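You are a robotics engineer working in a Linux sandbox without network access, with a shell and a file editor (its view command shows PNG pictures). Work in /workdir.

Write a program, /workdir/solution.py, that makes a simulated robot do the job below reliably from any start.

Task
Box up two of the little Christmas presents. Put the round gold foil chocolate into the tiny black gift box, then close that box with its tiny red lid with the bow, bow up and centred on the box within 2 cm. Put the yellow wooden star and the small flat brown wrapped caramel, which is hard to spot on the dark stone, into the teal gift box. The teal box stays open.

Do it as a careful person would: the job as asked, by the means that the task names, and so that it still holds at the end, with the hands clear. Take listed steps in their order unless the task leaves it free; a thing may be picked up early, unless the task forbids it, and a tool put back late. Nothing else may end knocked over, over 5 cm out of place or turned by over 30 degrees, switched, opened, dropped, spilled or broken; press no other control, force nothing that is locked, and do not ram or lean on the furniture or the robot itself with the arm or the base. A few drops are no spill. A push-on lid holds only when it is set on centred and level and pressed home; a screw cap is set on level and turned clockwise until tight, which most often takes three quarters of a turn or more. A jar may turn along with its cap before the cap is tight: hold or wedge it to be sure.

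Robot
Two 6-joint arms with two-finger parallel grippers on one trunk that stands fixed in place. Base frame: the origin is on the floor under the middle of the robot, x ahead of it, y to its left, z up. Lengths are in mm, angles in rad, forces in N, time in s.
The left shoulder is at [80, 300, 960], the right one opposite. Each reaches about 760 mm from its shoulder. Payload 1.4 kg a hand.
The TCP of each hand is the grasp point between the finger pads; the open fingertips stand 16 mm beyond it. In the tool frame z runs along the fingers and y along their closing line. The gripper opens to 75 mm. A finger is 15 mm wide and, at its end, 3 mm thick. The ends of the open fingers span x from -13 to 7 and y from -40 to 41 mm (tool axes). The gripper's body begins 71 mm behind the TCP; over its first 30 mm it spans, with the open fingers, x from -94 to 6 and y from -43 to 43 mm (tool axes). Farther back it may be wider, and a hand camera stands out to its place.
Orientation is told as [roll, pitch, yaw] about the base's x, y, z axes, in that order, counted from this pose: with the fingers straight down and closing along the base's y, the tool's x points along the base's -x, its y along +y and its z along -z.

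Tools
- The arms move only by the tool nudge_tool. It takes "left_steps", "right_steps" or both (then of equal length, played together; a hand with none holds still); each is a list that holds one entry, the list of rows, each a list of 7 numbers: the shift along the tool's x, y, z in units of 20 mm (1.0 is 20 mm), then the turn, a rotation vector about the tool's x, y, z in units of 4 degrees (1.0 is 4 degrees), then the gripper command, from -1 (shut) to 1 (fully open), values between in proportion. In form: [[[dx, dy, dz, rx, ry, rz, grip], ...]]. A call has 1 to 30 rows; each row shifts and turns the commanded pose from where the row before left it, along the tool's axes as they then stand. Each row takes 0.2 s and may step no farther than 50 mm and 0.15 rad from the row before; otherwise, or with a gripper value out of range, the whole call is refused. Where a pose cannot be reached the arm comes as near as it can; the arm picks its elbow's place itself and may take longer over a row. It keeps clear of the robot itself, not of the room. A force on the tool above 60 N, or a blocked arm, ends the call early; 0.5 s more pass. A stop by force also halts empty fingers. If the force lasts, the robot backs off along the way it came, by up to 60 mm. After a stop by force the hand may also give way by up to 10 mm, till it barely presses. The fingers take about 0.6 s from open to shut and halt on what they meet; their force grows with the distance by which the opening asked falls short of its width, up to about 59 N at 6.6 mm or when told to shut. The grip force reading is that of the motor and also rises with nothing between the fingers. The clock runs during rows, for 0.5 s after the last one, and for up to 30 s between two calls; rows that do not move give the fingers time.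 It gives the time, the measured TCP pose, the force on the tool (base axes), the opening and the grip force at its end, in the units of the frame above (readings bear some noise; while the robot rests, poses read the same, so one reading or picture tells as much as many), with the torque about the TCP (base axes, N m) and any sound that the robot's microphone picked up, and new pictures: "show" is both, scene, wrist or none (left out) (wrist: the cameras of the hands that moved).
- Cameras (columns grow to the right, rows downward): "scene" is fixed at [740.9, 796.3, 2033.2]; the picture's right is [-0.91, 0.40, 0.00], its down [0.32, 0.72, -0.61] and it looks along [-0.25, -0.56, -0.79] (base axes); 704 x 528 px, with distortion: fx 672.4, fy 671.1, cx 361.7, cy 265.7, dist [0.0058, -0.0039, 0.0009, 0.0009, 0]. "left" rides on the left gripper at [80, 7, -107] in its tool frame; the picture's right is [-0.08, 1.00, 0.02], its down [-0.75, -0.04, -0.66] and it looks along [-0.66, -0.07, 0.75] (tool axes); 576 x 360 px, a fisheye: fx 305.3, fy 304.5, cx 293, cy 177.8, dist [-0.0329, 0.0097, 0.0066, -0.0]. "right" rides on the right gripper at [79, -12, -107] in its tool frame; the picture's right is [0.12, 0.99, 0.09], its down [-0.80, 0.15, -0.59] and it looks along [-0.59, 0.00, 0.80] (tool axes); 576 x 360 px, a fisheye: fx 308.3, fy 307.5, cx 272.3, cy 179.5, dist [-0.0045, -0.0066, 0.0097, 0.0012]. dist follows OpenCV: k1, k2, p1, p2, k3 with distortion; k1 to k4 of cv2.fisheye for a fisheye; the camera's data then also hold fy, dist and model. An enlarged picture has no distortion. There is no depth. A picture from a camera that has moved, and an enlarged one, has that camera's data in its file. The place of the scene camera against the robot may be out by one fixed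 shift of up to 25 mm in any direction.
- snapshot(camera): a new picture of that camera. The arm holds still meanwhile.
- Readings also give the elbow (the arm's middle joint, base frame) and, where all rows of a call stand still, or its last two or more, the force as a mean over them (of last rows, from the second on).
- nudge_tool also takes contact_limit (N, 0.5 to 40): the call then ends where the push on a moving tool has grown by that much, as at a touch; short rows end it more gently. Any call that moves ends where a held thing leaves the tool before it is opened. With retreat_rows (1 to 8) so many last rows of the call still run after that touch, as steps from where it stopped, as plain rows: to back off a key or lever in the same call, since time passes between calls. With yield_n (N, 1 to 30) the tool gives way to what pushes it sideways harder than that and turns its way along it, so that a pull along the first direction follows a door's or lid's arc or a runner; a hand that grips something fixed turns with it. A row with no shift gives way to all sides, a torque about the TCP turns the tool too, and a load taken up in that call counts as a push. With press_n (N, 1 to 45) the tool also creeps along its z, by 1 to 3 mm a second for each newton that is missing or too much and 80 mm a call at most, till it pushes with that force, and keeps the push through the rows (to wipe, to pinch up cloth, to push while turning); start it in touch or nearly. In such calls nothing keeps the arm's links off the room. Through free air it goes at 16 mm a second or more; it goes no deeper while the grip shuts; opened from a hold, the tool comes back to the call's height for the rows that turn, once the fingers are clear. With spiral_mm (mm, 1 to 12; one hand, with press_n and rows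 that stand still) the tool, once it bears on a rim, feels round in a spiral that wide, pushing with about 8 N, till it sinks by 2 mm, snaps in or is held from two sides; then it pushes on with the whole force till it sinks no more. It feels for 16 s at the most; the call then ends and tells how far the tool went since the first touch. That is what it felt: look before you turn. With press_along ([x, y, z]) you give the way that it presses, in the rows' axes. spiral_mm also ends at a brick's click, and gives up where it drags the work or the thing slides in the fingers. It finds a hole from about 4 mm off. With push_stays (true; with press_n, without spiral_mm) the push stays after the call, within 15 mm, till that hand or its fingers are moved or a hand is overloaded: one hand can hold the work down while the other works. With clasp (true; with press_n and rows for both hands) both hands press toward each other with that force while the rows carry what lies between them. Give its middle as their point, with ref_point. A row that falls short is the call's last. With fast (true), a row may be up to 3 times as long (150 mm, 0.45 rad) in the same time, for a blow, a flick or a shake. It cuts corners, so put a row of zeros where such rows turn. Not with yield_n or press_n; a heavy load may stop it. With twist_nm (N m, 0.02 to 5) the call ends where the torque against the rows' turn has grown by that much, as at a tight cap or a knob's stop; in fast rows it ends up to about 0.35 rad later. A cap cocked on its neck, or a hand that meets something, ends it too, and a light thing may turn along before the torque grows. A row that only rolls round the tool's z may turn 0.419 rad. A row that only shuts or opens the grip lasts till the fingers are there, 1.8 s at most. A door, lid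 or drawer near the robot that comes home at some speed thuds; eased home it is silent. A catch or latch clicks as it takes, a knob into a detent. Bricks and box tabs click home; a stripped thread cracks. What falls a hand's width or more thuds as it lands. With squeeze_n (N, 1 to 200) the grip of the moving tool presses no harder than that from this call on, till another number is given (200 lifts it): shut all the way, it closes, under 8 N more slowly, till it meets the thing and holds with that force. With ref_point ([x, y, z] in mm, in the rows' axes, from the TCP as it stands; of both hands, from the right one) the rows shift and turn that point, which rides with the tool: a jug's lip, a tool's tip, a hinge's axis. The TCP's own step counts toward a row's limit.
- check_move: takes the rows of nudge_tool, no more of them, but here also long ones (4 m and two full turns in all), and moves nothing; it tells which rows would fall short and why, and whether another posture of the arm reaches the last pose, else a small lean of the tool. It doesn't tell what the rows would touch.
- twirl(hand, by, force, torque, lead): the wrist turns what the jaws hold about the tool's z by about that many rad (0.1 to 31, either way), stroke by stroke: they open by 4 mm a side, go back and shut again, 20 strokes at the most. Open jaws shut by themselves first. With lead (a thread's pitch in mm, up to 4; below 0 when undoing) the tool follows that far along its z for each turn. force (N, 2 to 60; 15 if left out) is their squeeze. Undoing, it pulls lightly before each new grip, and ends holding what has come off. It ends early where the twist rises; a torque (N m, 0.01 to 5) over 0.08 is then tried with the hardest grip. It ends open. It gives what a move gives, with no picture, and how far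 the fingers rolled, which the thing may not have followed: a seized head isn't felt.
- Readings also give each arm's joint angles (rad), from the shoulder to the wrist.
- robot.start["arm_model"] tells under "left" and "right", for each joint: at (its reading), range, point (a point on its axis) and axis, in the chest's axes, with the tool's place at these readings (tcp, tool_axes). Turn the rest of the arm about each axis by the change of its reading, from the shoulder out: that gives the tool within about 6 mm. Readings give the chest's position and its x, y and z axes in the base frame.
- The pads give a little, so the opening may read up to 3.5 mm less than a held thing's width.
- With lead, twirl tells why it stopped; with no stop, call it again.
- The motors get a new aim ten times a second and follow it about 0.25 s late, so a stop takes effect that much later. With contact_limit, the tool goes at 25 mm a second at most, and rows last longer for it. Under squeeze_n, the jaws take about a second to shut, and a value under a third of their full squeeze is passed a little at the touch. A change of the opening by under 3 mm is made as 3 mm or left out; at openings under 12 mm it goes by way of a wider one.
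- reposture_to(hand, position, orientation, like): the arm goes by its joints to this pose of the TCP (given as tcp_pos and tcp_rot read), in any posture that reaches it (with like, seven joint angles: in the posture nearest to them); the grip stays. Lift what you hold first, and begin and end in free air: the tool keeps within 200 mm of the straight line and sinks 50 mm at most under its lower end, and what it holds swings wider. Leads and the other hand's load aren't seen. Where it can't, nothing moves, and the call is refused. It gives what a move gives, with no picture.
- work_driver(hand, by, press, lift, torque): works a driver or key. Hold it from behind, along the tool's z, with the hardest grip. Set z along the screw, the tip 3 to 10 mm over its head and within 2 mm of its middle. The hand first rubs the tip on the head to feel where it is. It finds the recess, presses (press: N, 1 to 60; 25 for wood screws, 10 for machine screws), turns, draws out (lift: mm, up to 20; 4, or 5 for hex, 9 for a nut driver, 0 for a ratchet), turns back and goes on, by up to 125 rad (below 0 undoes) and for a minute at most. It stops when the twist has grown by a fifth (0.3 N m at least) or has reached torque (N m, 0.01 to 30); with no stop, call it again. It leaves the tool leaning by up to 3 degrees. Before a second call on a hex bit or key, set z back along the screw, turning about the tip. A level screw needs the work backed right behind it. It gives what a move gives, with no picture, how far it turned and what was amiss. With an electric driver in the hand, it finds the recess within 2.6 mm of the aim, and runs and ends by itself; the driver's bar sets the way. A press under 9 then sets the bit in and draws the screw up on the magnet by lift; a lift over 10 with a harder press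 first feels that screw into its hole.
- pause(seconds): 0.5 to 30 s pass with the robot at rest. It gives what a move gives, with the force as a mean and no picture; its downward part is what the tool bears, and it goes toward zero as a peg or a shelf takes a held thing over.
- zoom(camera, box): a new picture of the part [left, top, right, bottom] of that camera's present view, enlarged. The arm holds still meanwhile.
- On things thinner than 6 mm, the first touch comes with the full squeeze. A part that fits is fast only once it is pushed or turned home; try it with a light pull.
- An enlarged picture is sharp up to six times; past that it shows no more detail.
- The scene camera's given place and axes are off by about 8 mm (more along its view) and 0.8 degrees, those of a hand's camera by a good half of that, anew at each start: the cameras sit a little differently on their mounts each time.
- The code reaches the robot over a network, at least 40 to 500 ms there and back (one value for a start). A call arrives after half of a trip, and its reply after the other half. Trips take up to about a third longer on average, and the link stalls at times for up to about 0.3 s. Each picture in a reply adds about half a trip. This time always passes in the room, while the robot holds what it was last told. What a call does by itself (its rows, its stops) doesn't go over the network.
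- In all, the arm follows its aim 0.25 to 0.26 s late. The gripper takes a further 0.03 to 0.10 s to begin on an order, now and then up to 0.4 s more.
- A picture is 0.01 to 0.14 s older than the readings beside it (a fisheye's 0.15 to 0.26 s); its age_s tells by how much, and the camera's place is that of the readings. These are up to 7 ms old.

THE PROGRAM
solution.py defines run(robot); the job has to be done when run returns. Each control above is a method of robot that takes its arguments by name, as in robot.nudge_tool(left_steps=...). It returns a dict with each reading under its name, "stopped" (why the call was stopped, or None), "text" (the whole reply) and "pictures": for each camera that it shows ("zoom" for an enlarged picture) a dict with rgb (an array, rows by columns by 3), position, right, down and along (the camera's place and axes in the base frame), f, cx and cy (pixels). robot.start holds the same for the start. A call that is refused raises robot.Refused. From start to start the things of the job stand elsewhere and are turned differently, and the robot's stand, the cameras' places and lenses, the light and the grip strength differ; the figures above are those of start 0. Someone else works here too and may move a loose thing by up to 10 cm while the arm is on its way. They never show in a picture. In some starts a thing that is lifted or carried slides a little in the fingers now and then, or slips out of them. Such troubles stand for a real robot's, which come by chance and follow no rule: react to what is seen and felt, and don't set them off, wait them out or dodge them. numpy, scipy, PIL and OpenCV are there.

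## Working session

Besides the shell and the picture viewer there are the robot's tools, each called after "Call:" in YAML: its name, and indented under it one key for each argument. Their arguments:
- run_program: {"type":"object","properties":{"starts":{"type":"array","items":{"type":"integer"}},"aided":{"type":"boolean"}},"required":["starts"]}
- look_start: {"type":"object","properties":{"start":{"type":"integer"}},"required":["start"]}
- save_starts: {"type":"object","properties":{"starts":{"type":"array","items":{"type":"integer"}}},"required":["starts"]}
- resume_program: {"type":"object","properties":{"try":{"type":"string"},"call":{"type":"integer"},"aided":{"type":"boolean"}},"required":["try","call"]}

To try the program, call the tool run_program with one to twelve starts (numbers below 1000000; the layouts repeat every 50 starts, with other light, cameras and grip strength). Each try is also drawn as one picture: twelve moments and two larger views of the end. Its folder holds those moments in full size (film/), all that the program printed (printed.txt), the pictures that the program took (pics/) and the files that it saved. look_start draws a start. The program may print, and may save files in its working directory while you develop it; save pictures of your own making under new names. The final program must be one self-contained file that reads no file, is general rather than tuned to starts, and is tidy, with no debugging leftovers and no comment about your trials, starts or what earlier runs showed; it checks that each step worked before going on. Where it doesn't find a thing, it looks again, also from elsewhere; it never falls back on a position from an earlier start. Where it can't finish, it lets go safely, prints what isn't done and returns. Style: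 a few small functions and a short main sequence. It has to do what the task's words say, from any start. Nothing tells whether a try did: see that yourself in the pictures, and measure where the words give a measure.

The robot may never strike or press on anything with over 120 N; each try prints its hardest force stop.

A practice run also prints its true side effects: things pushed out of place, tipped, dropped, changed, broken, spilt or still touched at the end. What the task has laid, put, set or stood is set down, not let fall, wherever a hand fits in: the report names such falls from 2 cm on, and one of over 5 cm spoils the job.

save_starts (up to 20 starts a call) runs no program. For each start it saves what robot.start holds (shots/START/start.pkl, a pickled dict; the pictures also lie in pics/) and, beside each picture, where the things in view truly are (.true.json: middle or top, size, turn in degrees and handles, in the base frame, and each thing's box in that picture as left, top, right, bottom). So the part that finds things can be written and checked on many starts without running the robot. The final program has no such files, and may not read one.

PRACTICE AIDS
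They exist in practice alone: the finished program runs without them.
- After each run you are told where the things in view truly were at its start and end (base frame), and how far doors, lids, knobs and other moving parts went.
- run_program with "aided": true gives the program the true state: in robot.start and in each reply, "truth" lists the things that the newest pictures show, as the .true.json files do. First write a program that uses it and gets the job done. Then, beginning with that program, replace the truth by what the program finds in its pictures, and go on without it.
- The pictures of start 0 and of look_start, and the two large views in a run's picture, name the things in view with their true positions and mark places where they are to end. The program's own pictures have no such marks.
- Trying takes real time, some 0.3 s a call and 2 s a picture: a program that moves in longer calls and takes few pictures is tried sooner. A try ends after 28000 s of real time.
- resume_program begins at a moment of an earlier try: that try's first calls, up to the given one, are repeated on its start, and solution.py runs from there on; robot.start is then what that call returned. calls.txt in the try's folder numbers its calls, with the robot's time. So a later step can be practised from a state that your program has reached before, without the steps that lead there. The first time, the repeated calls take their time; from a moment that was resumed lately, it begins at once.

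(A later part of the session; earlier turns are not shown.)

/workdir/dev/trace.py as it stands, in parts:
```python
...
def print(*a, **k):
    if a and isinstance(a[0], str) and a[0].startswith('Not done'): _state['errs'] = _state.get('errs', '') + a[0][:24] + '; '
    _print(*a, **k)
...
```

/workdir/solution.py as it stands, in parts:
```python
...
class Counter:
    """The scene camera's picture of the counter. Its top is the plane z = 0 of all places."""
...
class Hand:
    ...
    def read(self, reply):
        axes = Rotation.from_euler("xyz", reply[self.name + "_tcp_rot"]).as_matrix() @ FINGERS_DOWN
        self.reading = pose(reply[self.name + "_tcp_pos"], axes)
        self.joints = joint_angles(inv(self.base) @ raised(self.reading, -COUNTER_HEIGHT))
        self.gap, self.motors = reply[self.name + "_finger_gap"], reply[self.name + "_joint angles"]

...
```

```bash
cd /workdir && sed -n 860,1230p solution.py
```

```text
        layers = {shape: self.draw(shape, place, clutter.shape) for shape, place in places.items()}
        self.tight = cv2.dilate(np.max([0 * clutter, *layers.values()], 0), disc(2))
        self.loose = cv2.dilate(self.tight, disc(4))
        around = np.max([clutter, *(layers[shape] for shape in layers if shape is not box)], 0)
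        self.near, self.wide = cv2.dilate(around, disc(5)), cv2.dilate(around, disc(12))
        self.travel = cv2.dilate(clutter, disc(22))

    @staticmethod
    def draw(shape, place, size):
        layer = np.zeros(size, np.float32)
        for part in shape.walls or shape.parts:
            corners = carry(place, part)
            outline = cv2.convexHull(np.int32(16 * (corners[:, :2] - MAP_CORNER)))
            cv2.fillConvexPoly(layer, outline, corners[:, 2].max(), shift=4)
        return layer

    def crowding(self, tools, gaps):
        """A cost for how close a hand comes to things it has no business with."""
        near, wide = (np.sqrt(np.maximum(hand_depth(layer, tools, gaps), 0)) for layer in (self.near, self.wide))
        return near + 0.3 * wide


def depth(layer, places, points):
    """How far points that ride on each of the places reach below a map of heights."""
    points = carry(places, points)
    return np.max(on_map(layer, points) - points[..., 2], -1)


def batches(size, *arrays):
    """Arrays of equal length piece by piece, which keeps the memory for work on them small."""
    return zip(*(np.array_split(array, 1 + len(array) // size) for array in arrays))


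def hand_depth(layer, tools, gaps):
    return np.concatenate([depth(layer, some, hand_points(gap)) for some, gap in batches(300, tools, gaps)])


def grasps_of(thing):
    """Tool poses in a thing's frame with the fingertips just off the counter, their widths and their costs."""
    choice = grid(range(len(thing.grips)), LEANS, SLANTS)
    (x, y, yaw, widths), lean, slant = np.array(thing.grips)[choice[:, 0].astype(int)].T, choice[:, 1], choice[:, 2]
    tools = upright(x, y, yaw) @ turn("x", slant * thing.slant) @ turn("y", np.pi - lean) @ pose(-PAD)
    tools[:, 2, 3] += TIP_HEIGHT / (1 + abs(slant)) - carry(tools, hand_points(widths))[..., 2].min(1)
    fine = carry(tools, FINGER * (1, 0, 1))[..., 2].min(1) < thing.waist
    return tools[fine], widths[fine], (((lean - 0.3) / 0.5)**2 + slant**2)[fine]


def reach_costs(hand, terrain, places, grasps, widths):
    """For each place (rows) and grasp, the cost of taking a thing up or setting it down there."""
    tools = places[:, None] @ grasps
    costs = hand.strain(tools)
    able = np.isfinite(costs)
    gaps = np.broadcast_to(widths + GRASP_ROOM, able.shape)[able]
    blocked = hand_depth(terrain.tight, tools[able], gaps) > 4
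    costs[able] += np.where(blocked, np.inf, terrain.crowding(tools[able], gaps))
    return costs


def least_reach_costs(hands, terrain, thing, places):
    """For each place, the cost of the best grasp of a thing that lies there."""
    return np.min([np.min(reach_costs(hand, terrain, places, grasps, widths) + awkward, 1)
                   for hand in hands for grasps, widths, awkward in batches(200, *grasps_of(thing))], 0)


def seats_for(hand, terrain, thing, box, box_place):
    """Poses in which a thing touches down in or on a box, how far it then settles, and their costs."""
    def tilted(x, y, z, yaw, tilt):
        outward = hand.bearing(box_place[:3, 3]) - heading(box_place)
        return box_place @ turn("z", outward) @ upright(x, y, 0, z) @ turn("y", -tilt) @ turn("z", yaw - outward)
    if thing is LID:
        yaw, tilt = grid([0, np.pi], [0, 0.1, 0.2, 0.3]).T
        return tilted(0, 0, box.size[2] + 18 * tilt, yaw, tilt), 0 * tilt, 25 * tilt
    shifts = ([0, 7, -7, -13, -19], [0, -7, 7]) if box is TEAL_BOX else ([0], [0])
    x, y, yaw, tilt = grid(*shifts, np.arange(24) * np.pi / 12, [0, -0.25, 0.25, 0.5, 0.63, 0.75, 0.85, 0.95]).T
    seats = tilted(x, y, 0, yaw, tilt) @ pose((0, 0, -thing.size[2] / 2))
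    heights = depth(terrain.tight, seats, thing.skin)
    seats[:, 2, 3] += heights
    fits = heights < box.size[2] - 8
    costs = (tilt / 0.3)**2 + np.hypot(x, y) / 20 + 2 * (depth(terrain.loose, seats, thing.skin) > 20)
    return seats[fits], (heights - heights.min())[fits], costs[fits]


def seat_costs(hand, terrain, thing, seating, grasps, widths):
    """For each seat (rows) and grasp, its cost and the tool's pose at which the fingers let go."""
    seats, settles, awkward = seating
    tools = seats[:, None] @ grasps
    able = np.isfinite(hand.strain(tools))
    rows, columns = np.nonzero(able)
    gaps = widths[columns] + thing.slack
    lifts = np.maximum(hand_depth(terrain.tight, tools[able], gaps), 0) * (thing is not LID)
    tools[rows, columns, 2, 3] += lifts
    falls, costs = lifts + settles[rows], np.full(able.shape, np.inf)
    costs[able] = np.interp(falls, *FALL_COSTS, right=np.inf) + awkward[rows] + hand.strain(tools[able])
    costs[costs > costs.min(0, initial=np.inf) + 3] = np.inf
    rows, columns = np.nonzero(np.isfinite(costs))
    costs[rows, columns] += terrain.crowding(tools[rows, columns], widths[columns] + thing.slack)
    return costs, tools


def least_seat_costs(hand, terrain, thing, box, box_place, grasps, widths):
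    """For each grasp, the cost of its best seat."""
    seating = seats_for(hand, terrain, thing, box, box_place)
    return np.concatenate([seat_costs(hand, terrain, thing, seating, *batch)[0].min(0, initial=np.inf)
                           for batch in batches(40, grasps, widths)])


def staging_places(hand, counter, terrain, thing, origin):
    """Free places, well in from the edge, where a hand can leave a thing for the other or grasp it anew."""
    free = cv2.morphologyEx(counter.bare, cv2.MORPH_CLOSE, disc(6)) & (terrain.near == 0)
    spots = grid(range(380, 720, 5), range(-300, 301, 5))
    room = on_map(cv2.distanceTransform(free, cv2.DIST_L2, 5), spots) - thing.radius
    costs, chosen = np.where(room > 5, 3 * np.maximum(40 - room, 0), np.inf), []
    own, other = (norm(spots - hand.base[:2, 3] * (1, side), axis=1) for side in (1, -1))
    for reach in 3 * [np.maximum(own, other)] + [own]:
        if np.isfinite(costs.min()):
            chosen.append(spots[np.argmin(reach + costs)])
            costs[norm(spots - chosen[-1], axis=1) <= 35] = np.inf
    yaws = heading(origin) - hand.bearing(origin[:3, 3]) + np.arange(-thing.period / 2, thing.period / 2, 0.2)
    return np.reshape([upright(*spot, hand.bearing(spot) + yaw) for spot in chosen for yaw in yaws], (-1, 4, 4))


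def plan_drag(hands, counter, terrain, thing, place, bearable):
    """For a thing too far off to grasp well: a hand, and the poses between which one fingertip draws it nearer."""
    grasps, _, awkward = grasps_of(thing)
    hand = min(hands, key=lambda hand: apart(hand.base, place))
    outward = upright(*place[:2, 3], hand.bearing(place[:3, 3]))
    inward = pose(-DRAG_LENGTH * outward[:3, 0])
    far = apart(hand.base, place) > 560 and np.min([one.strain(place @ grasps) + awkward for one in hands]) > bearable
    room = on_map(counter.bare, carry(outward, grid(-thing.radius - DRAG_LENGTH - np.arange(20), [0], [0]))).any()
    if not (far and room) or depth(terrain.tight, inward @ place, thing.skin) > 1:
        return None
    behind = [16] if thing.size[1] < 30 else []    # the fingertip can hook a narrow thing
    beyond, lean, side = grid([*behind, 5, 0, -thing.radius / 3], np.radians([55, 60, 65]), [-1, 1]).T
    height = thing.size[2] - np.maximum(4, 0.65 * beyond)
    tools = (outward @ upright(beyond, 0, 0, height) @ turn("y", np.pi - lean) @ turn("z", -side * np.pi / 2)
             @ upright(0, -side * (DRAG_GAP / 2 + 3), 0, -16))
    gaps = np.full(len(tools), DRAG_GAP)
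    costs = hand.strain(tools) + terrain.crowding(tools, gaps) - beyond
    for stroke_end in (tools, inward @ tools):
        costs[hand_depth(terrain.tight, stroke_end, gaps) > 0] = np.inf
    return (hand, tools[costs.argmin()], inward @ tools[costs.argmin()]) if np.isfinite(costs.min()) else None


def fingertip_stroke(hand, others, everything, points):
    """The cost of the best way to run a fingertip along points, with the hand and its first and last pose."""
    yaw, lean, roll = grid([-0.6, -0.3, 0, 0.3, 0.6], np.radians([15, 30, 45, 55, 65]), np.arange(-2, 3) * np.pi / 4).T
    tips = (turn("z", hand.bearing(points[0]) + yaw) @ turn("y", np.pi - lean) @ turn("z", roll)
            @ upright(0, np.copysign(DRAG_GAP / 2 + 3, roll), 0, -16))
    widths = np.full(len(tips), DRAG_GAP - GRASP_ROOM)
    costs = (reach_costs(hand, everything, pose(points[:1]), tips, widths)[0]
             + reach_costs(hand, others, pose(points[1:]), tips, widths).max(0))
    return costs.min(), (hand, *(pose(points[[0, -1]]) @ tips[costs.argmin()]))


def plan_shove(hands, counter, terrain, thing, place):
    """For a thing that is hemmed in: a hand, and the poses between which one fingertip pushes it into the open."""
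    others, everything = terrain(thing), terrain()
    yaws, lengths = grid(np.arange(12) * np.pi / 6, [DRAG_LENGTH, 2 * DRAG_LENGTH]).T
    ways = upright(*place[:2, 3], heading(place) + yaws)
    goals = ways @ upright(lengths, 0, -yaws)
    beyond = ways @ upright(lengths + thing.radius + 15, 0, 0)
    free = (depth(others.tight, goals, 0.7 * thing.skin) < 1) & (on_map(counter.bare, beyond[:, :3, 3]) > 0)
    onward = least_reach_costs(hands, others, thing, goals) + lengths / 15
    best, least = None, np.inf
    for i in np.flatnonzero(free & np.isfinite(onward)):
        skin = carry(inv(ways[i]) @ place, thing.skin)
        along = skin[abs(skin[:, 1]) < 12, 0].min() + np.linspace(-14, lengths[i], 12)
        for hand in hands:
            cost, stroke = fingertip_stroke(hand, others, everything, carry(ways[i], grid(along, [0], [8])))
            if cost + onward[i] < least:
                best, least = stroke, cost + onward[i]
    return best


def plan_topple(hands, counter, terrain, place):
    """For a star that stands on edge: a hand, and the poses between which a fingertip tips it toward free stone."""
    grasps, _, awkward = grasps_of(STANDING_STAR)
    landing = grid([-30, 0, 30], range(20, 100, 5), [0])
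    side = max((1, -1), key=lambda side: on_map(counter.bare, carry(place, side * landing)).sum())
    stroke = place @ upright(0, [0, side * DRAG_LENGTH], 0)
    widths = np.full(len(grasps), DRAG_GAP - GRASP_ROOM)
    for height in (46, 58):
        ends = raised(stroke, height)
        costs = awkward + [reach_costs(hand, terrain, ends, grasps, widths).sum(0) for hand in hands]
        if np.isfinite(costs.min()):
            hand, grasp = np.unravel_index(costs.argmin(), costs.shape)
            return hands[hand], *(ends @ grasps[grasp])
    raise Setback("no hand can lay the standing star flat")


def plan_move(hands, counter, terrain, thing, box, places):
    """A thing's best next move, if any: hand, grasp, width, and a staging place unless it goes straight to the box."""
    grasps, widths, awkward = grasps_of(thing)
    at_thing, at_box = terrain(thing), terrain(thing, box)
    stages = np.concatenate([staging_places(hand, counter, at_thing, thing, places[thing]) for hand in hands])
    on_counter = np.concatenate([[places[thing]], stages])
    reach = np.array([np.hstack([reach_costs(hand, at_thing, on_counter, *batch)
                                 for batch in batches(200, grasps, widths)]) for hand in hands])
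    seat = np.array([[least_seat_costs(hand, at_box, thing, box, places[box], grasps, widths)] for hand in hands])
    ways, stage = seat, reach[:, 1:]
    for _ in range(2):    # each round allows for one more stop on the way
        onward = np.min(stage + awkward + ways.min(1, keepdims=True), (0, 2)) + STAGING_COST
        ways = np.concatenate([seat, stage + onward[:, None]], 1)
    totals = reach[:, :1] + awkward + ways
    if not np.isfinite(totals.min()):
        return None
    hand, way, grasp = np.unravel_index(totals.argmin(), totals.shape)
    return hands[hand], grasps[grasp], widths[grasp], stages[way - 1] if way else None


# ---------------------------------------------------------------- the job

class Bench:
    """The robot at its counter, with the places of the things as last seen."""

    def __init__(self, robot):
        self.robot, self.counter = robot, None
        self.hands = [Hand(robot, "left"), Hand(robot, "right")]
        self.places, self.half_hidden = {}, set()
        self.colours, self.backgrounds = {}, {}    # of each thing that has been felt: its colour, a view without it
        self.packed, self.regripped, self.doubted = set(), set(), []
        self.moves, self.dead_ends = dict.fromkeys(BOX_OF, 0), []
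        self.clutter = np.zeros(MAP_SIZE[::-1].astype(int), np.float32)

    def others(self, *shapes):
        return {shape: place for shape, place in self.places.items() if shape not in shapes}

    def terrain(self, thing=None, box=None):
        return Terrain(self.clutter, self.others(thing), box)

    # ---- moving

    def travel(self, hand, goal):
        """Go to some joint angles, rising over whatever is near the way. A load is kept as low as is safe."""
        terrain, berth = self.terrain(hand.load), 35 if hand.load else 90
        heights = np.maximum(terrain.travel, ndimage.maximum_filter(terrain.tight, 2 * berth + 1))
        load = [carry(hand.hold, hand.load.skin)] if hand.load else []
        points = np.vstack([hand_points(FULL_GAP), hand_points(30), *load])
        path = np.linspace(hand.joints, goal, 2 + int(norm((goal - hand.joints) * (5, 5, 4, 3, 2, 1.5)) / 0.25))
        lifts = depth(heights, hand.place_at(path), points) + (18 if hand.load else 30)
        lifts = ndimage.maximum_filter1d(np.r_[max(lifts[0], 0), lifts[1:-1], max(lifts[-1], 0)], 3)
        lifts = np.max(lifts - 20 * abs(np.subtract.outer(*[np.arange(len(path))] * 2)), 1)
        hand.follow([*hand.lifted(path, lifts), goal], stride=30 if hand.load else 40)

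    def hover(self, hand, tool, height):
        self.travel(hand, hand.lifted(hand.joints_for(tool), height))

    def rise(self, hand, height, stride=8):
        hand.follow([hand.lifted(hand.aim, height)], stride)

    def park(self, hand):
        if norm(hand.joints - hand.posture(*PARKED)) > 0.2:
            self.travel(hand, hand.posture(*PARKED))
            hand.renew_aim()

    def touch_down(self, hand, tool):
        """Ease down on a tool pose, but not far into what stops the hand before."""
        allowed = hand.place[2, 3] - tool[2, 3] + 16
        for _ in range(8):
            height = hand.place[2, 3] - tool[2, 3]
            drop = min(height, 0.5 * height + 2, allowed)
            if drop < 1:
                break
            hand.steer(hand.above(tool, height - drop))
            allowed = min(allowed - drop, hand.place[2, 3] - tool[2, 3] + 5)

    def approach(self, hand, goal, gate, tolerance, target=None):
        """Line up by camera `gate` mm over the tool pose that goal() gives, then come down on it."""
        for above in (18, 10, 6, 3, 1, 0, 0, 0):
            hand.steer(hand.above(goal(), gate + above))
            view = self.look(hand, target)
            miss = apart(hand.place, hand.above(goal(), gate + above))
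            if above <= 10 and (hand.place - goal())[2, 3] > gate + above + 22:
                raise Setback(f"something is in the way of the {hand.name} hand")
            if above <= 10 and miss < tolerance:
                break
        if target:
            self.confirm(hand, view, target)
        if miss > 3 * tolerance:
            raise Setback(f"the {hand.name} hand does not line up")
        self.touch_down(hand, goal())

    # ---- looking

    def look(self, hand, target=None):
        """Take a picture with a hand's camera. It tells the places of the hand, its load and a target."""
        glance = hand.glance().without(finger_parts(hand.gap))
        if hand.load:
            self.inspect(hand, glance)
            glance = glance.without(hand.load.parts, hand.hold, 21)
        stone = glance.seen_from(hand.place).without(placed(self.places, hand.load), margin=21)
        fix = self.counter.track(stone)
        if fix:
            hand.learn(hand.joints, fix[0].place @ inv(glance.place))
            self.counter.extend(fix[0])
        elif target is TEAL_BOX:    # it hides the stone, and serves as the landmark instead
            seen, score = fit([glance.seen_from(hand.place)], target, self.places[target], SLIDE, (3.0, 1.2), leash=20)
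            if score > 0.5:
                hand.learn(hand.joints, self.places[target] @ inv(seen) @ hand.place)
        view = glance.seen_from(hand.place)
        if target and not target.glossy:
            self.places[target] = self.refit(view, target)[0]
        return view

    def refit(self, view, shape, yaw=0.0, leash=20):
        """A thing's place and its score, from a hand's view together with the scene camera's."""
        overhead = self.counter.view.without(placed(self.places, shape, *self.packed), margin=3)
        ways = SLIDE[:2] if shape is CHOCOLATE else SLIDE_AND_TURN
        return fit([overhead, view], shape, self.places[shape] @ turn("z", yaw), ways, leash=leash)

    def inspect(self, hand, glance):
        """See that the load is still between the fingers, and follow it if it has slid down."""
        thing = hand.load
        shape = thing.squashed(hand.hold[1, :3], hand.gap) if thing is LID else thing
        hold, score = fit([glance], shape, hand.hold, [np.r_[hand.place[2, :3] * (1, 0, 1), 0, 0, 0]])
        if not thing.glossy and score > max(0.5, showing([glance], shape, hand.hold) + 0.2):
            hand.hold = hold
        if hand.gap < 8 or thing is LID and area_of(self.colours[LID], glance, BOW, hand.hold) < 60:
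            hand.load, hand.width = None, hand.width * (hand.gap > 8)
            raise Setback(f"the {thing.name} has left the fingers")
        if hand.gap < hand.width - thing.give - 20:    # set down aslant and from higher up, it lies flat again
            ahead = np.cross(hand.place[:3, 1], (0, 0, 1))
            aslant = shifted(hand.place, np.r_[0, 0, 0.75 * thing.radius, 0.5 * ahead])
            hand.hold, hand.width = inv(aslant) @ hand.place @ hand.hold, hand.gap
            raise Setback(f"the {thing.name} has turned on edge in the fingers")

    def is_there(self, hand, view, shape):
        """Whether the hand's view, or else the scene camera, shows a thing where the last survey found it."""
        place, blocking = self.places[shape], finger_parts(hand.gap) + HOUSING
        found_again = any(apart(place, doubted) < 5 for doubted in self.doubted)
        if found_again if shape.glossy else showing([view], shape, place) > 0.4:
            return True
        if hand.load:
            blocking += placed({hand.load: hand.hold})
        now = self.counter.close_up(carry(place, shape.corners)).without(blocking, hand.place, 15)
        others = placed(self.places, shape, BOX_OF.get(shape))
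        likeness = unchanged(self.counter.view.without(others, margin=3), now, shape, place)
        if likeness is not None:
            return likeness > 0.25
        if found_again or shape.glossy or shape is CHOCOLATE and crinkles(view, shape, place) > 2:
            return True
        return search(view, shape, place[:2, 3] + grid(*[np.arange(-12, 13, 3)] * 2), 1)[0][1] > 0.3

    def confirm(self, hand, view, shape):
        if not self.is_there(hand, view, shape):
            self.doubted.append(self.lose(shape))
            raise Setback(f"the {shape.name} is not where it was")

    def check(self, hand, shape):
        """See that a thing is at its place, and turned as it seemed: the scene camera errs if it is partly hidden."""
        view = self.look(hand)
        self.confirm(hand, view, shape)
        if shape in (BLACK_BOX, LID):
            fits = [self.refit(view, shape, yaw, leash=40) for yaw in np.arange(4) * shape.period / 4]
            place, score = max(fits, key=lambda found: found[1])
            if score > fits[0][1] + 0.1:
                self.places[shape] = place
                self.half_hidden.add(shape)
                raise Setback(f"the {shape.name} is turned another way than it seemed")

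    def lose(self, shape):
        """Forget a thing's place and return it. Until the next survey, keep clear of where the thing may be."""
        place = self.places.pop(shape)
        middle = np.int32(place[:2, 3] - MAP_CORNER)
        nearby = cv2.circle(np.zeros_like(self.clutter), middle, int(100 + shape.radius), shape.size[2], -1)
        self.clutter = np.maximum(self.clutter, nearby)
        return place

    def outlooks(self, hand):
        """Postures from which a hand's camera sees its side of the counter."""
        farther = np.clip(self.counter.front() - 375, 0, 110)
```

```bash
cd /workdir && sed -n 1230,1530p solution.py; python3 - <<'E'
import ast,re,collections
src=open('solution.py').read()
t=ast.parse(src)
print('long lines',[i+1 for i,l in enumerate(src.split('\n')) if len(l)>120])
words=collections.Counter(re.findall(r'[A-Za-z_][A-Za-z_0-9]*',src))
used=collections.Counter()
for n in ast.walk(t):
    if isinstance(n,ast.Name) and isinstance(n.ctx,ast.Load): used[n.id]+=1
    if isinstance(n,ast.Attribute) and isinstance(n.ctx,ast.Load): used[n.attr]+=1
for n in ast.walk(t):
    if isinstance(n,(ast.FunctionDef,ast.ClassDef)) and not used[n.name]: print('unused def',n.name)
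    if isinstance(n,ast.Name) and isinstance(n.ctx,ast.Store) and not used[n.id]: print('unused name',n.id,n.lineno)
    if isinstance(n,ast.Attribute) and isinstance(n.ctx,ast.Store) and not used[n.attr]: print('unused attr',n.attr,n.lineno)
    if isinstance(n,ast.alias) and not used[(n.asname or n.name)]: print('unused import',n.name)
for w in ('truth','open(','pickle','imwrite','trace','start 0','trial','debug'):
    print(w,[i+1 for i,l in enumerate(src.split('\n')) if w in l])
E
```

```text
        farther = np.clip(self.counter.front() - 375, 0, 110)
        return [hand.posture(x + farther, y, 115, lean + farther / 350, roll) for x, y, lean, roll in OUTLOOKS]

    def calibrate(self):
        """Bring the scene camera, the hand cameras and the arms into one frame."""
        for hand in self.hands:
            x, y, _ = hand.place[:3, 3]
            hand.follow([hand.joints_for(pose((min(x, 300), y, 100), hand.place[:3, :3]))])
            hand.find_fingers()
        self.counter, shots = Counter(self.robot), []
        for hand in self.hands:
            for outlook in self.outlooks(hand):
                hand.follow([outlook], stride=40)
                shots.append((hand, hand.joints, hand.glance().without(finger_parts(hand.gap))))
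            hand.follow([hand.posture(*PARKED)], stride=40)
        for _ in range(2):
            self.counter.level([fix for _, _, _, fix in self.locate(shots)])
        located = [entry[:3] for entry in self.locate(shots)]
        factor = oversize(located)
        self.counter.adopt(replace(self.counter.view, place=shrunk(self.counter.view.place, factor)))
        for hand, joints, place in 2 * located:
            hand.learn(joints, shrunk(place, factor))

    def locate(self, shots):
        """For each of the hands' pictures that matches the grain: hand, joint angles, place and match."""
        located = []
        for hand, joints, glance in shots:
            fix = self.counter.recognise(glance.seen_from(hand.place_at(joints)))
            if fix:
                located.append((hand, joints, fix[0].place @ inv(glance.place), fix))
                hand.learn(*located[-1][1:3])
        if not all(hand.fixes for hand in self.hands):
            raise Setback("a hand's camera does not recognise the counter")
        return located

    def take_stock(self):
        """Find every thing in a new picture of the scene camera: on the counter or in its box."""
        last, self.places = self.places, {}
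        self.counter.photograph()
        for shape in (TEAL_BOX, STAR, LID, BLACK_BOX, CHOCOLATE, CARAMEL):
            place = self.on_counter(shape, last.get(shape))
            if self.is_inside(shape, place, last.get(shape)):
                self.packed.add(shape)
                box = self.places.get(BOX_OF[shape])
                near = box is not None and shape in last and apart(last[shape], box) < 20
                place = last[shape] if near else box
            else:
                self.packed.discard(shape)
            if place is not None:
                self.places[shape] = place
            if shape is BLACK_BOX:
                self.judge_lid()
        self.backgrounds.update(dict.fromkeys(self.packed, self.counter.view))

    def on_counter(self, shape, last):
        """The best match on the counter for a thing, given its last place."""
        view, tracked = self.counter.view, shape in self.colours and last is not None
        expected = None if shape in self.packed - {LID} else last
        place = self.counter.find(shape, self.places, expected, self.backgrounds.get(shape))
        if place is None and tracked and shape is LID and area_of(self.colours[LID], view, BOW, last) > 800:
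            return view.at_height(last, 0)    # its colour shows where its outline is lost against the room
        if shape in self.half_hidden and place is not None and last is not None and apart(place, last) < 20:
            return last    # as a hand's camera has shown it
        return place

    def is_inside(self, thing, place, last):
        """Whether a thing that has been handled is in its box; `place` is the best match on the counter."""
        box = BOX_OF.get(thing)
        if thing is LID or thing not in self.colours:
            return False
        if box not in self.places:
            return thing in self.packed
        covered = box is BLACK_BOX and LID in self.places and self.places[LID][2, 3] > 10
        beside = place is not None and apart(place, self.places[box]) < box.radius + 100
        if thing in self.packed and (covered or not beside):
            return True
        view, mouth = self.counter.view, block(*box.size[:2] - 5, box.size[2], box.size[2])
        shown = area_of(self.colours[thing], view, mouth, self.places[box])
        if thing not in self.packed:    # it can only have dropped in, and its colour could be another thing's
            stayed = place is not None and last is not None and apart(place, last) < 20
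            shown = 0 if stayed else min(shown, changed_area(self.backgrounds[thing], view, mouth, self.places[box]))
        return shown > 0.05 * np.prod(thing.size[:2])

    def judge_lid(self):
        """Note whether the lid lies on the black box, and whether it is centred on it."""
        if LID in self.places and BLACK_BOX in self.places:
            lid, box = self.counter.view.at_height(self.places[LID], BLACK_BOX.size[2]), self.places[BLACK_BOX]
            if apart(lid, box) < 2 * LID_OFF:
                self.places[LID] = lid
            if apart(lid, box) < LID_OFF:
                self.packed.add(LID)

    def survey(self):
        for hand in self.hands:
            self.park(hand)
        self.take_stock()
        self.clutter = self.counter.clutter(self.places)

    def is_certain(self, shape):
        """Whether the survey's place for a thing can be trusted, or may be a look-alike's while it is hidden."""
        if shape not in self.places or self.counter.misses_at(self.places[shape]):
            return False
        return shape in self.backgrounds or self.counter.shows_clearly(shape, self.places[shape], self.others(shape))

    def look_around(self, shape):
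        """Seek a thing with all the cameras, wherever the scene camera does not see bare stone."""
        views = []
        for hand in self.hands:
            for outlook in self.outlooks(hand):
                self.travel(hand, outlook)
                views.append(self.look(hand))
            self.park(hand)
        self.places.pop(shape, None)
        spots = grid(np.arange(self.counter.front() - 20, 780, 3), range(-600, 600, 3), [0])
        spots = spots[(on_map(self.counter.bare, spots) == 0) & (on_map(self.terrain().tight, spots) == 0)]
        place = self.counter.best_sighting(views, shape, spots, self.places, self.backgrounds.get(shape))
        if place is None:
            raise Setback(f"the {shape.name} is nowhere to be seen")
        self.places[shape] = place
        self.clutter = self.counter.clutter(self.places)

    # ---- handling

    def pick(self, hand, thing, grasp, width):
        hand.opening, hand.width = min(width + GRASP_ROOM, FULL_GAP), width
        self.hover(hand, self.places[thing] @ grasp, 60)
        self.check(hand, thing)
        self.approach(hand, lambda: self.places[thing] @ grasp, thing.size[2], 2.0, thing)
        views = [self.counter.view.without(placed(self.places, thing)), self.look(hand)]
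        place, hold = self.places[thing], inv(hand.place) @ self.places[thing]
        if (hand.place - place @ grasp)[2, 3] > 9:
            raise Setback(f"the fingers do not get down beside the {thing.name}")
        hand.grip(0, squeeze_n=thing.squeeze)
        if not thing.give or hand.gap > width - 4:
            self.rise(hand, 10, stride=1)    # frees fingertips that drag on the counter
        first_gap = hand.gap
        if thing.give:
            hand.grip(first_gap)    # or the fingers would go on working their way into a soft thing
        if not -9 - thing.give < first_gap - width < 9:
            self.counter.misses.append(self.lose(thing))
            raise Setback(f"the fingers do not feel the {thing.name}")
        self.colours.setdefault(thing, colour_of(views, thing, place))
        self.backgrounds[thing] = self.counter.view.without(thing.parts, place)
        self.half_hidden.discard(thing)
        hand.load, hand.width = thing, max(width, first_gap)
        hand.hold = pose((0, (inv(grasp) - hold)[1, 3], 0)) @ hold
        self.rise(hand, 35)
        self.look(hand)
        if hand.gap < first_gap - 0.15 and thing not in self.regripped | {LID}:
            self.regripped.add(thing)
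            raise Setback(f"the {thing.name} is creeping out of the fingers")

    def drag(self, thing, hand, start, end):
        hand.opening = DRAG_GAP
        self.hover(hand, start, 60)
        self.check(hand, thing)
        self.approach(hand, lambda: start, 10, 2.0)
        hand.steer(end)
        self.counter.misses.append(self.lose(thing))    # what still shows there has not come along
        self.rise(hand, 40)

    def topple_star(self):
        """Lay the star flat if it has landed on edge, and tell whether it had."""
        place = self.counter.find(STANDING_STAR, self.places, background=self.backgrounds[STAR])
        if place is not None:
            self.places[STANDING_STAR] = place
            self.drag(STANDING_STAR, *plan_topple(self.hands, self.counter, self.terrain(STANDING_STAR), place))
        return place is not None

    def release(self, hand, room, height):
        """Open the fingers, note where the load lies, and rise clear of it."""
        thing, place = hand.load, hand.place @ hand.hold
        self.places[thing], hand.load = upright(*place[:2, 3], heading(place), place[2, 3] * (thing is LID)), None
        hand.let_go(room)
        self.rise(hand, height)

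    def stage(self, hand, place):
        """Set the load down on the counter."""
        self.hover(hand, place @ inv(hand.hold), 40)
        self.look(hand)
        self.approach(hand, lambda: place @ inv(hand.hold), 5, 6.0)
        self.release(hand, max(GRASP_ROOM, hand.load.slack), 45)

    def best_seat(self, hand, box):
        """Where to let go of the load, in the frame of its box."""
        terrain = self.terrain(hand.load, box)
        seating = seats_for(hand, terrain, hand.load, box, self.places[box])
        costs, tools = seat_costs(hand, terrain, hand.load, seating, inv(hand.hold)[None], np.array([hand.width]))
        if not np.isfinite(costs).any():
            raise Setback(f"the {box.name} is out of reach")
        return inv(self.places[box]) @ tools[costs.argmin(), 0] @ hand.hold

    def seat(self, hand, box):
        """Set the load down in or on its box."""
        thing, seat = hand.load, self.best_seat(hand, box)

        def goal():
            return self.places[box] @ seat @ inv(hand.hold)

        def gate():
            return max(box.size[2] + 5 - carry(seat, thing.skin)[:, 2].min(), 4)
        self.hover(hand, goal(), gate() + 35)
        self.check(hand, box)
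        seat = self.best_seat(hand, box)
        self.approach(hand, goal, gate(), 1.5 if box is BLACK_BOX else 2.5, box)
        self.packed.add(thing)
        self.dead_ends.clear()    # it may have been in another thing's way
        self.backgrounds[box] = self.counter.view.without(box.parts, self.places[box])
        self.release(hand, thing.slack, gate() + 35)
        if thing is LID and fit([self.look(hand)], LID, self.places[LID])[1] < 0.3:
            self.lose(LID)

    def move(self, thing):
        """Bring a thing to its box, or to a place from where a hand can take it there."""
        box = BOX_OF[thing]
        if thing is STAR and thing in self.backgrounds and thing not in self.places and self.topple_star():
            return
        for shape in (thing, box):
            if not self.is_certain(shape):
                self.look_around(shape)
        bearable = 4 + 5 * self.moves[thing]    # an awkward grasp is better than dragging again and again
        drag = plan_drag(self.hands, self.counter, self.terrain(thing), thing, self.places[thing], bearable)
        if drag:
            return self.drag(thing, *drag)
        plan = plan_move(self.hands, self.counter, self.terrain, thing, box, self.places)
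        if not plan:
            return self.unblock(thing)
        hand, grasp, width, stage = plan
        self.pick(hand, thing, grasp, width)
        if stage is None:
            self.seat(hand, box)
        else:
            self.stage(hand, stage)

    def unblock(self, thing):
        """With no way to move a thing, push it into the open; failing that, doubt where it or its box was seen."""
        place, box = self.places[thing], BOX_OF[thing]
        hemmed_in = np.isinf(least_reach_costs(self.hands, self.terrain(thing), thing, place[None])[0])
        shove = hemmed_in and plan_shove(self.hands, self.counter, self.terrain, thing, place)
        if shove:
            return self.drag(thing, *shove)
        self.dead_ends.append(thing)
        self.counter.misses.append(place if hemmed_in else self.places[box])
        raise Setback(f"no hand can bring the {thing.name} to the {box.name}")

    def set_aside(self, hand):
        """Put the load back where it came from, or on a nearer place that is still free."""
        thing, box, origin = hand.load, BOX_OF[hand.load], self.places[hand.load]
        self.counter.photograph()
        others = self.others(thing, box)
        box_place = self.counter.find(box, others, self.places.get(box))
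        terrain = Terrain(self.clutter, others if box_place is None else {**others, box: box_place})
        places = np.concatenate([[origin], staging_places(hand, self.counter, terrain, thing, origin)])
        costs = reach_costs(hand, terrain, places, inv(hand.hold)[None], np.array([hand.width]))[:, 0]
        costs[0] = np.inf if depth(terrain.tight, origin, thing.skin) > 1 else min(costs[0], 10)
        costs += norm((places - hand.place @ hand.hold)[:, :2, 3], axis=1) / 10
        self.stage(hand, places[costs.argmin()])

    def recover(self):
        """Let go safely after a setback."""
        for hand in self.hands:
            for _ in range(2):
                if hand.load:
                    self.attempt(self.set_aside, hand)
            hand.load = None
            if hand.place[2, 3] < 80:
                self.attempt(hand.let_go, GRASP_ROOM)
                self.attempt(self.rise, hand, 50)

    def attempt(self, step, *arguments):
        """Run a step and tell whether it went through."""
        try:
            step(*arguments)
        except (Setback, self.robot.Refused, ValueError, cv2.error) as setback:
            print("Setback:", setback)
            return False
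        return True

    def next_thing(self):
        """The first thing that is not where it belongs and is still worth a try. The lid waits for the chocolate."""
        waiting = set() if CHOCOLATE in self.packed else {LID}
        waiting |= {thing for thing in self.dead_ends if self.dead_ends.count(thing) > 2}
        to_do = (thing for thing in BOX_OF if thing not in self.packed | waiting and self.moves[thing] < MOVES)
        return next(to_do, None)

    def advance(self, thing):
        """Move a thing once, and see what has come of it."""
        self.moves[thing] += 1
        if not self.attempt(self.move, thing):
            self.recover()
        self.attempt(self.survey)


def run(robot):
    bench = Bench(robot)
    if bench.attempt(bench.calibrate) and bench.attempt(bench.survey):
        for thing in iter(bench.next_thing, None):
            bench.advance(thing)
    for thing, box in BOX_OF.items():
        if thing not in bench.packed:
            print(f"Not done: the {thing.name} is not {'on' if thing is LID else 'in'} the {box.name}.")
long lines []
unused def run
unused def __init__
unused def __init__
unused def __init__
unused def __init__
unused def __init__
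unused name _ 1060
unused name _ 526
unused name _ 983
unused name _ 1036
unused name _ 1118
unused name _ 1245
unused name _ 394
unused name _ 482
unused name _ 482
unused name _ 812
unused name _ 1491
unused name _ 498
unused name _ 1236
unused name _ 457
unused name _ 607
unused name _ 607
unused name _ 1246
unused name _ 1246
unused name _ 1246
truth []
open( []
pickle []
imwrite []
trace []
start 0 []
trial []
debug []
```

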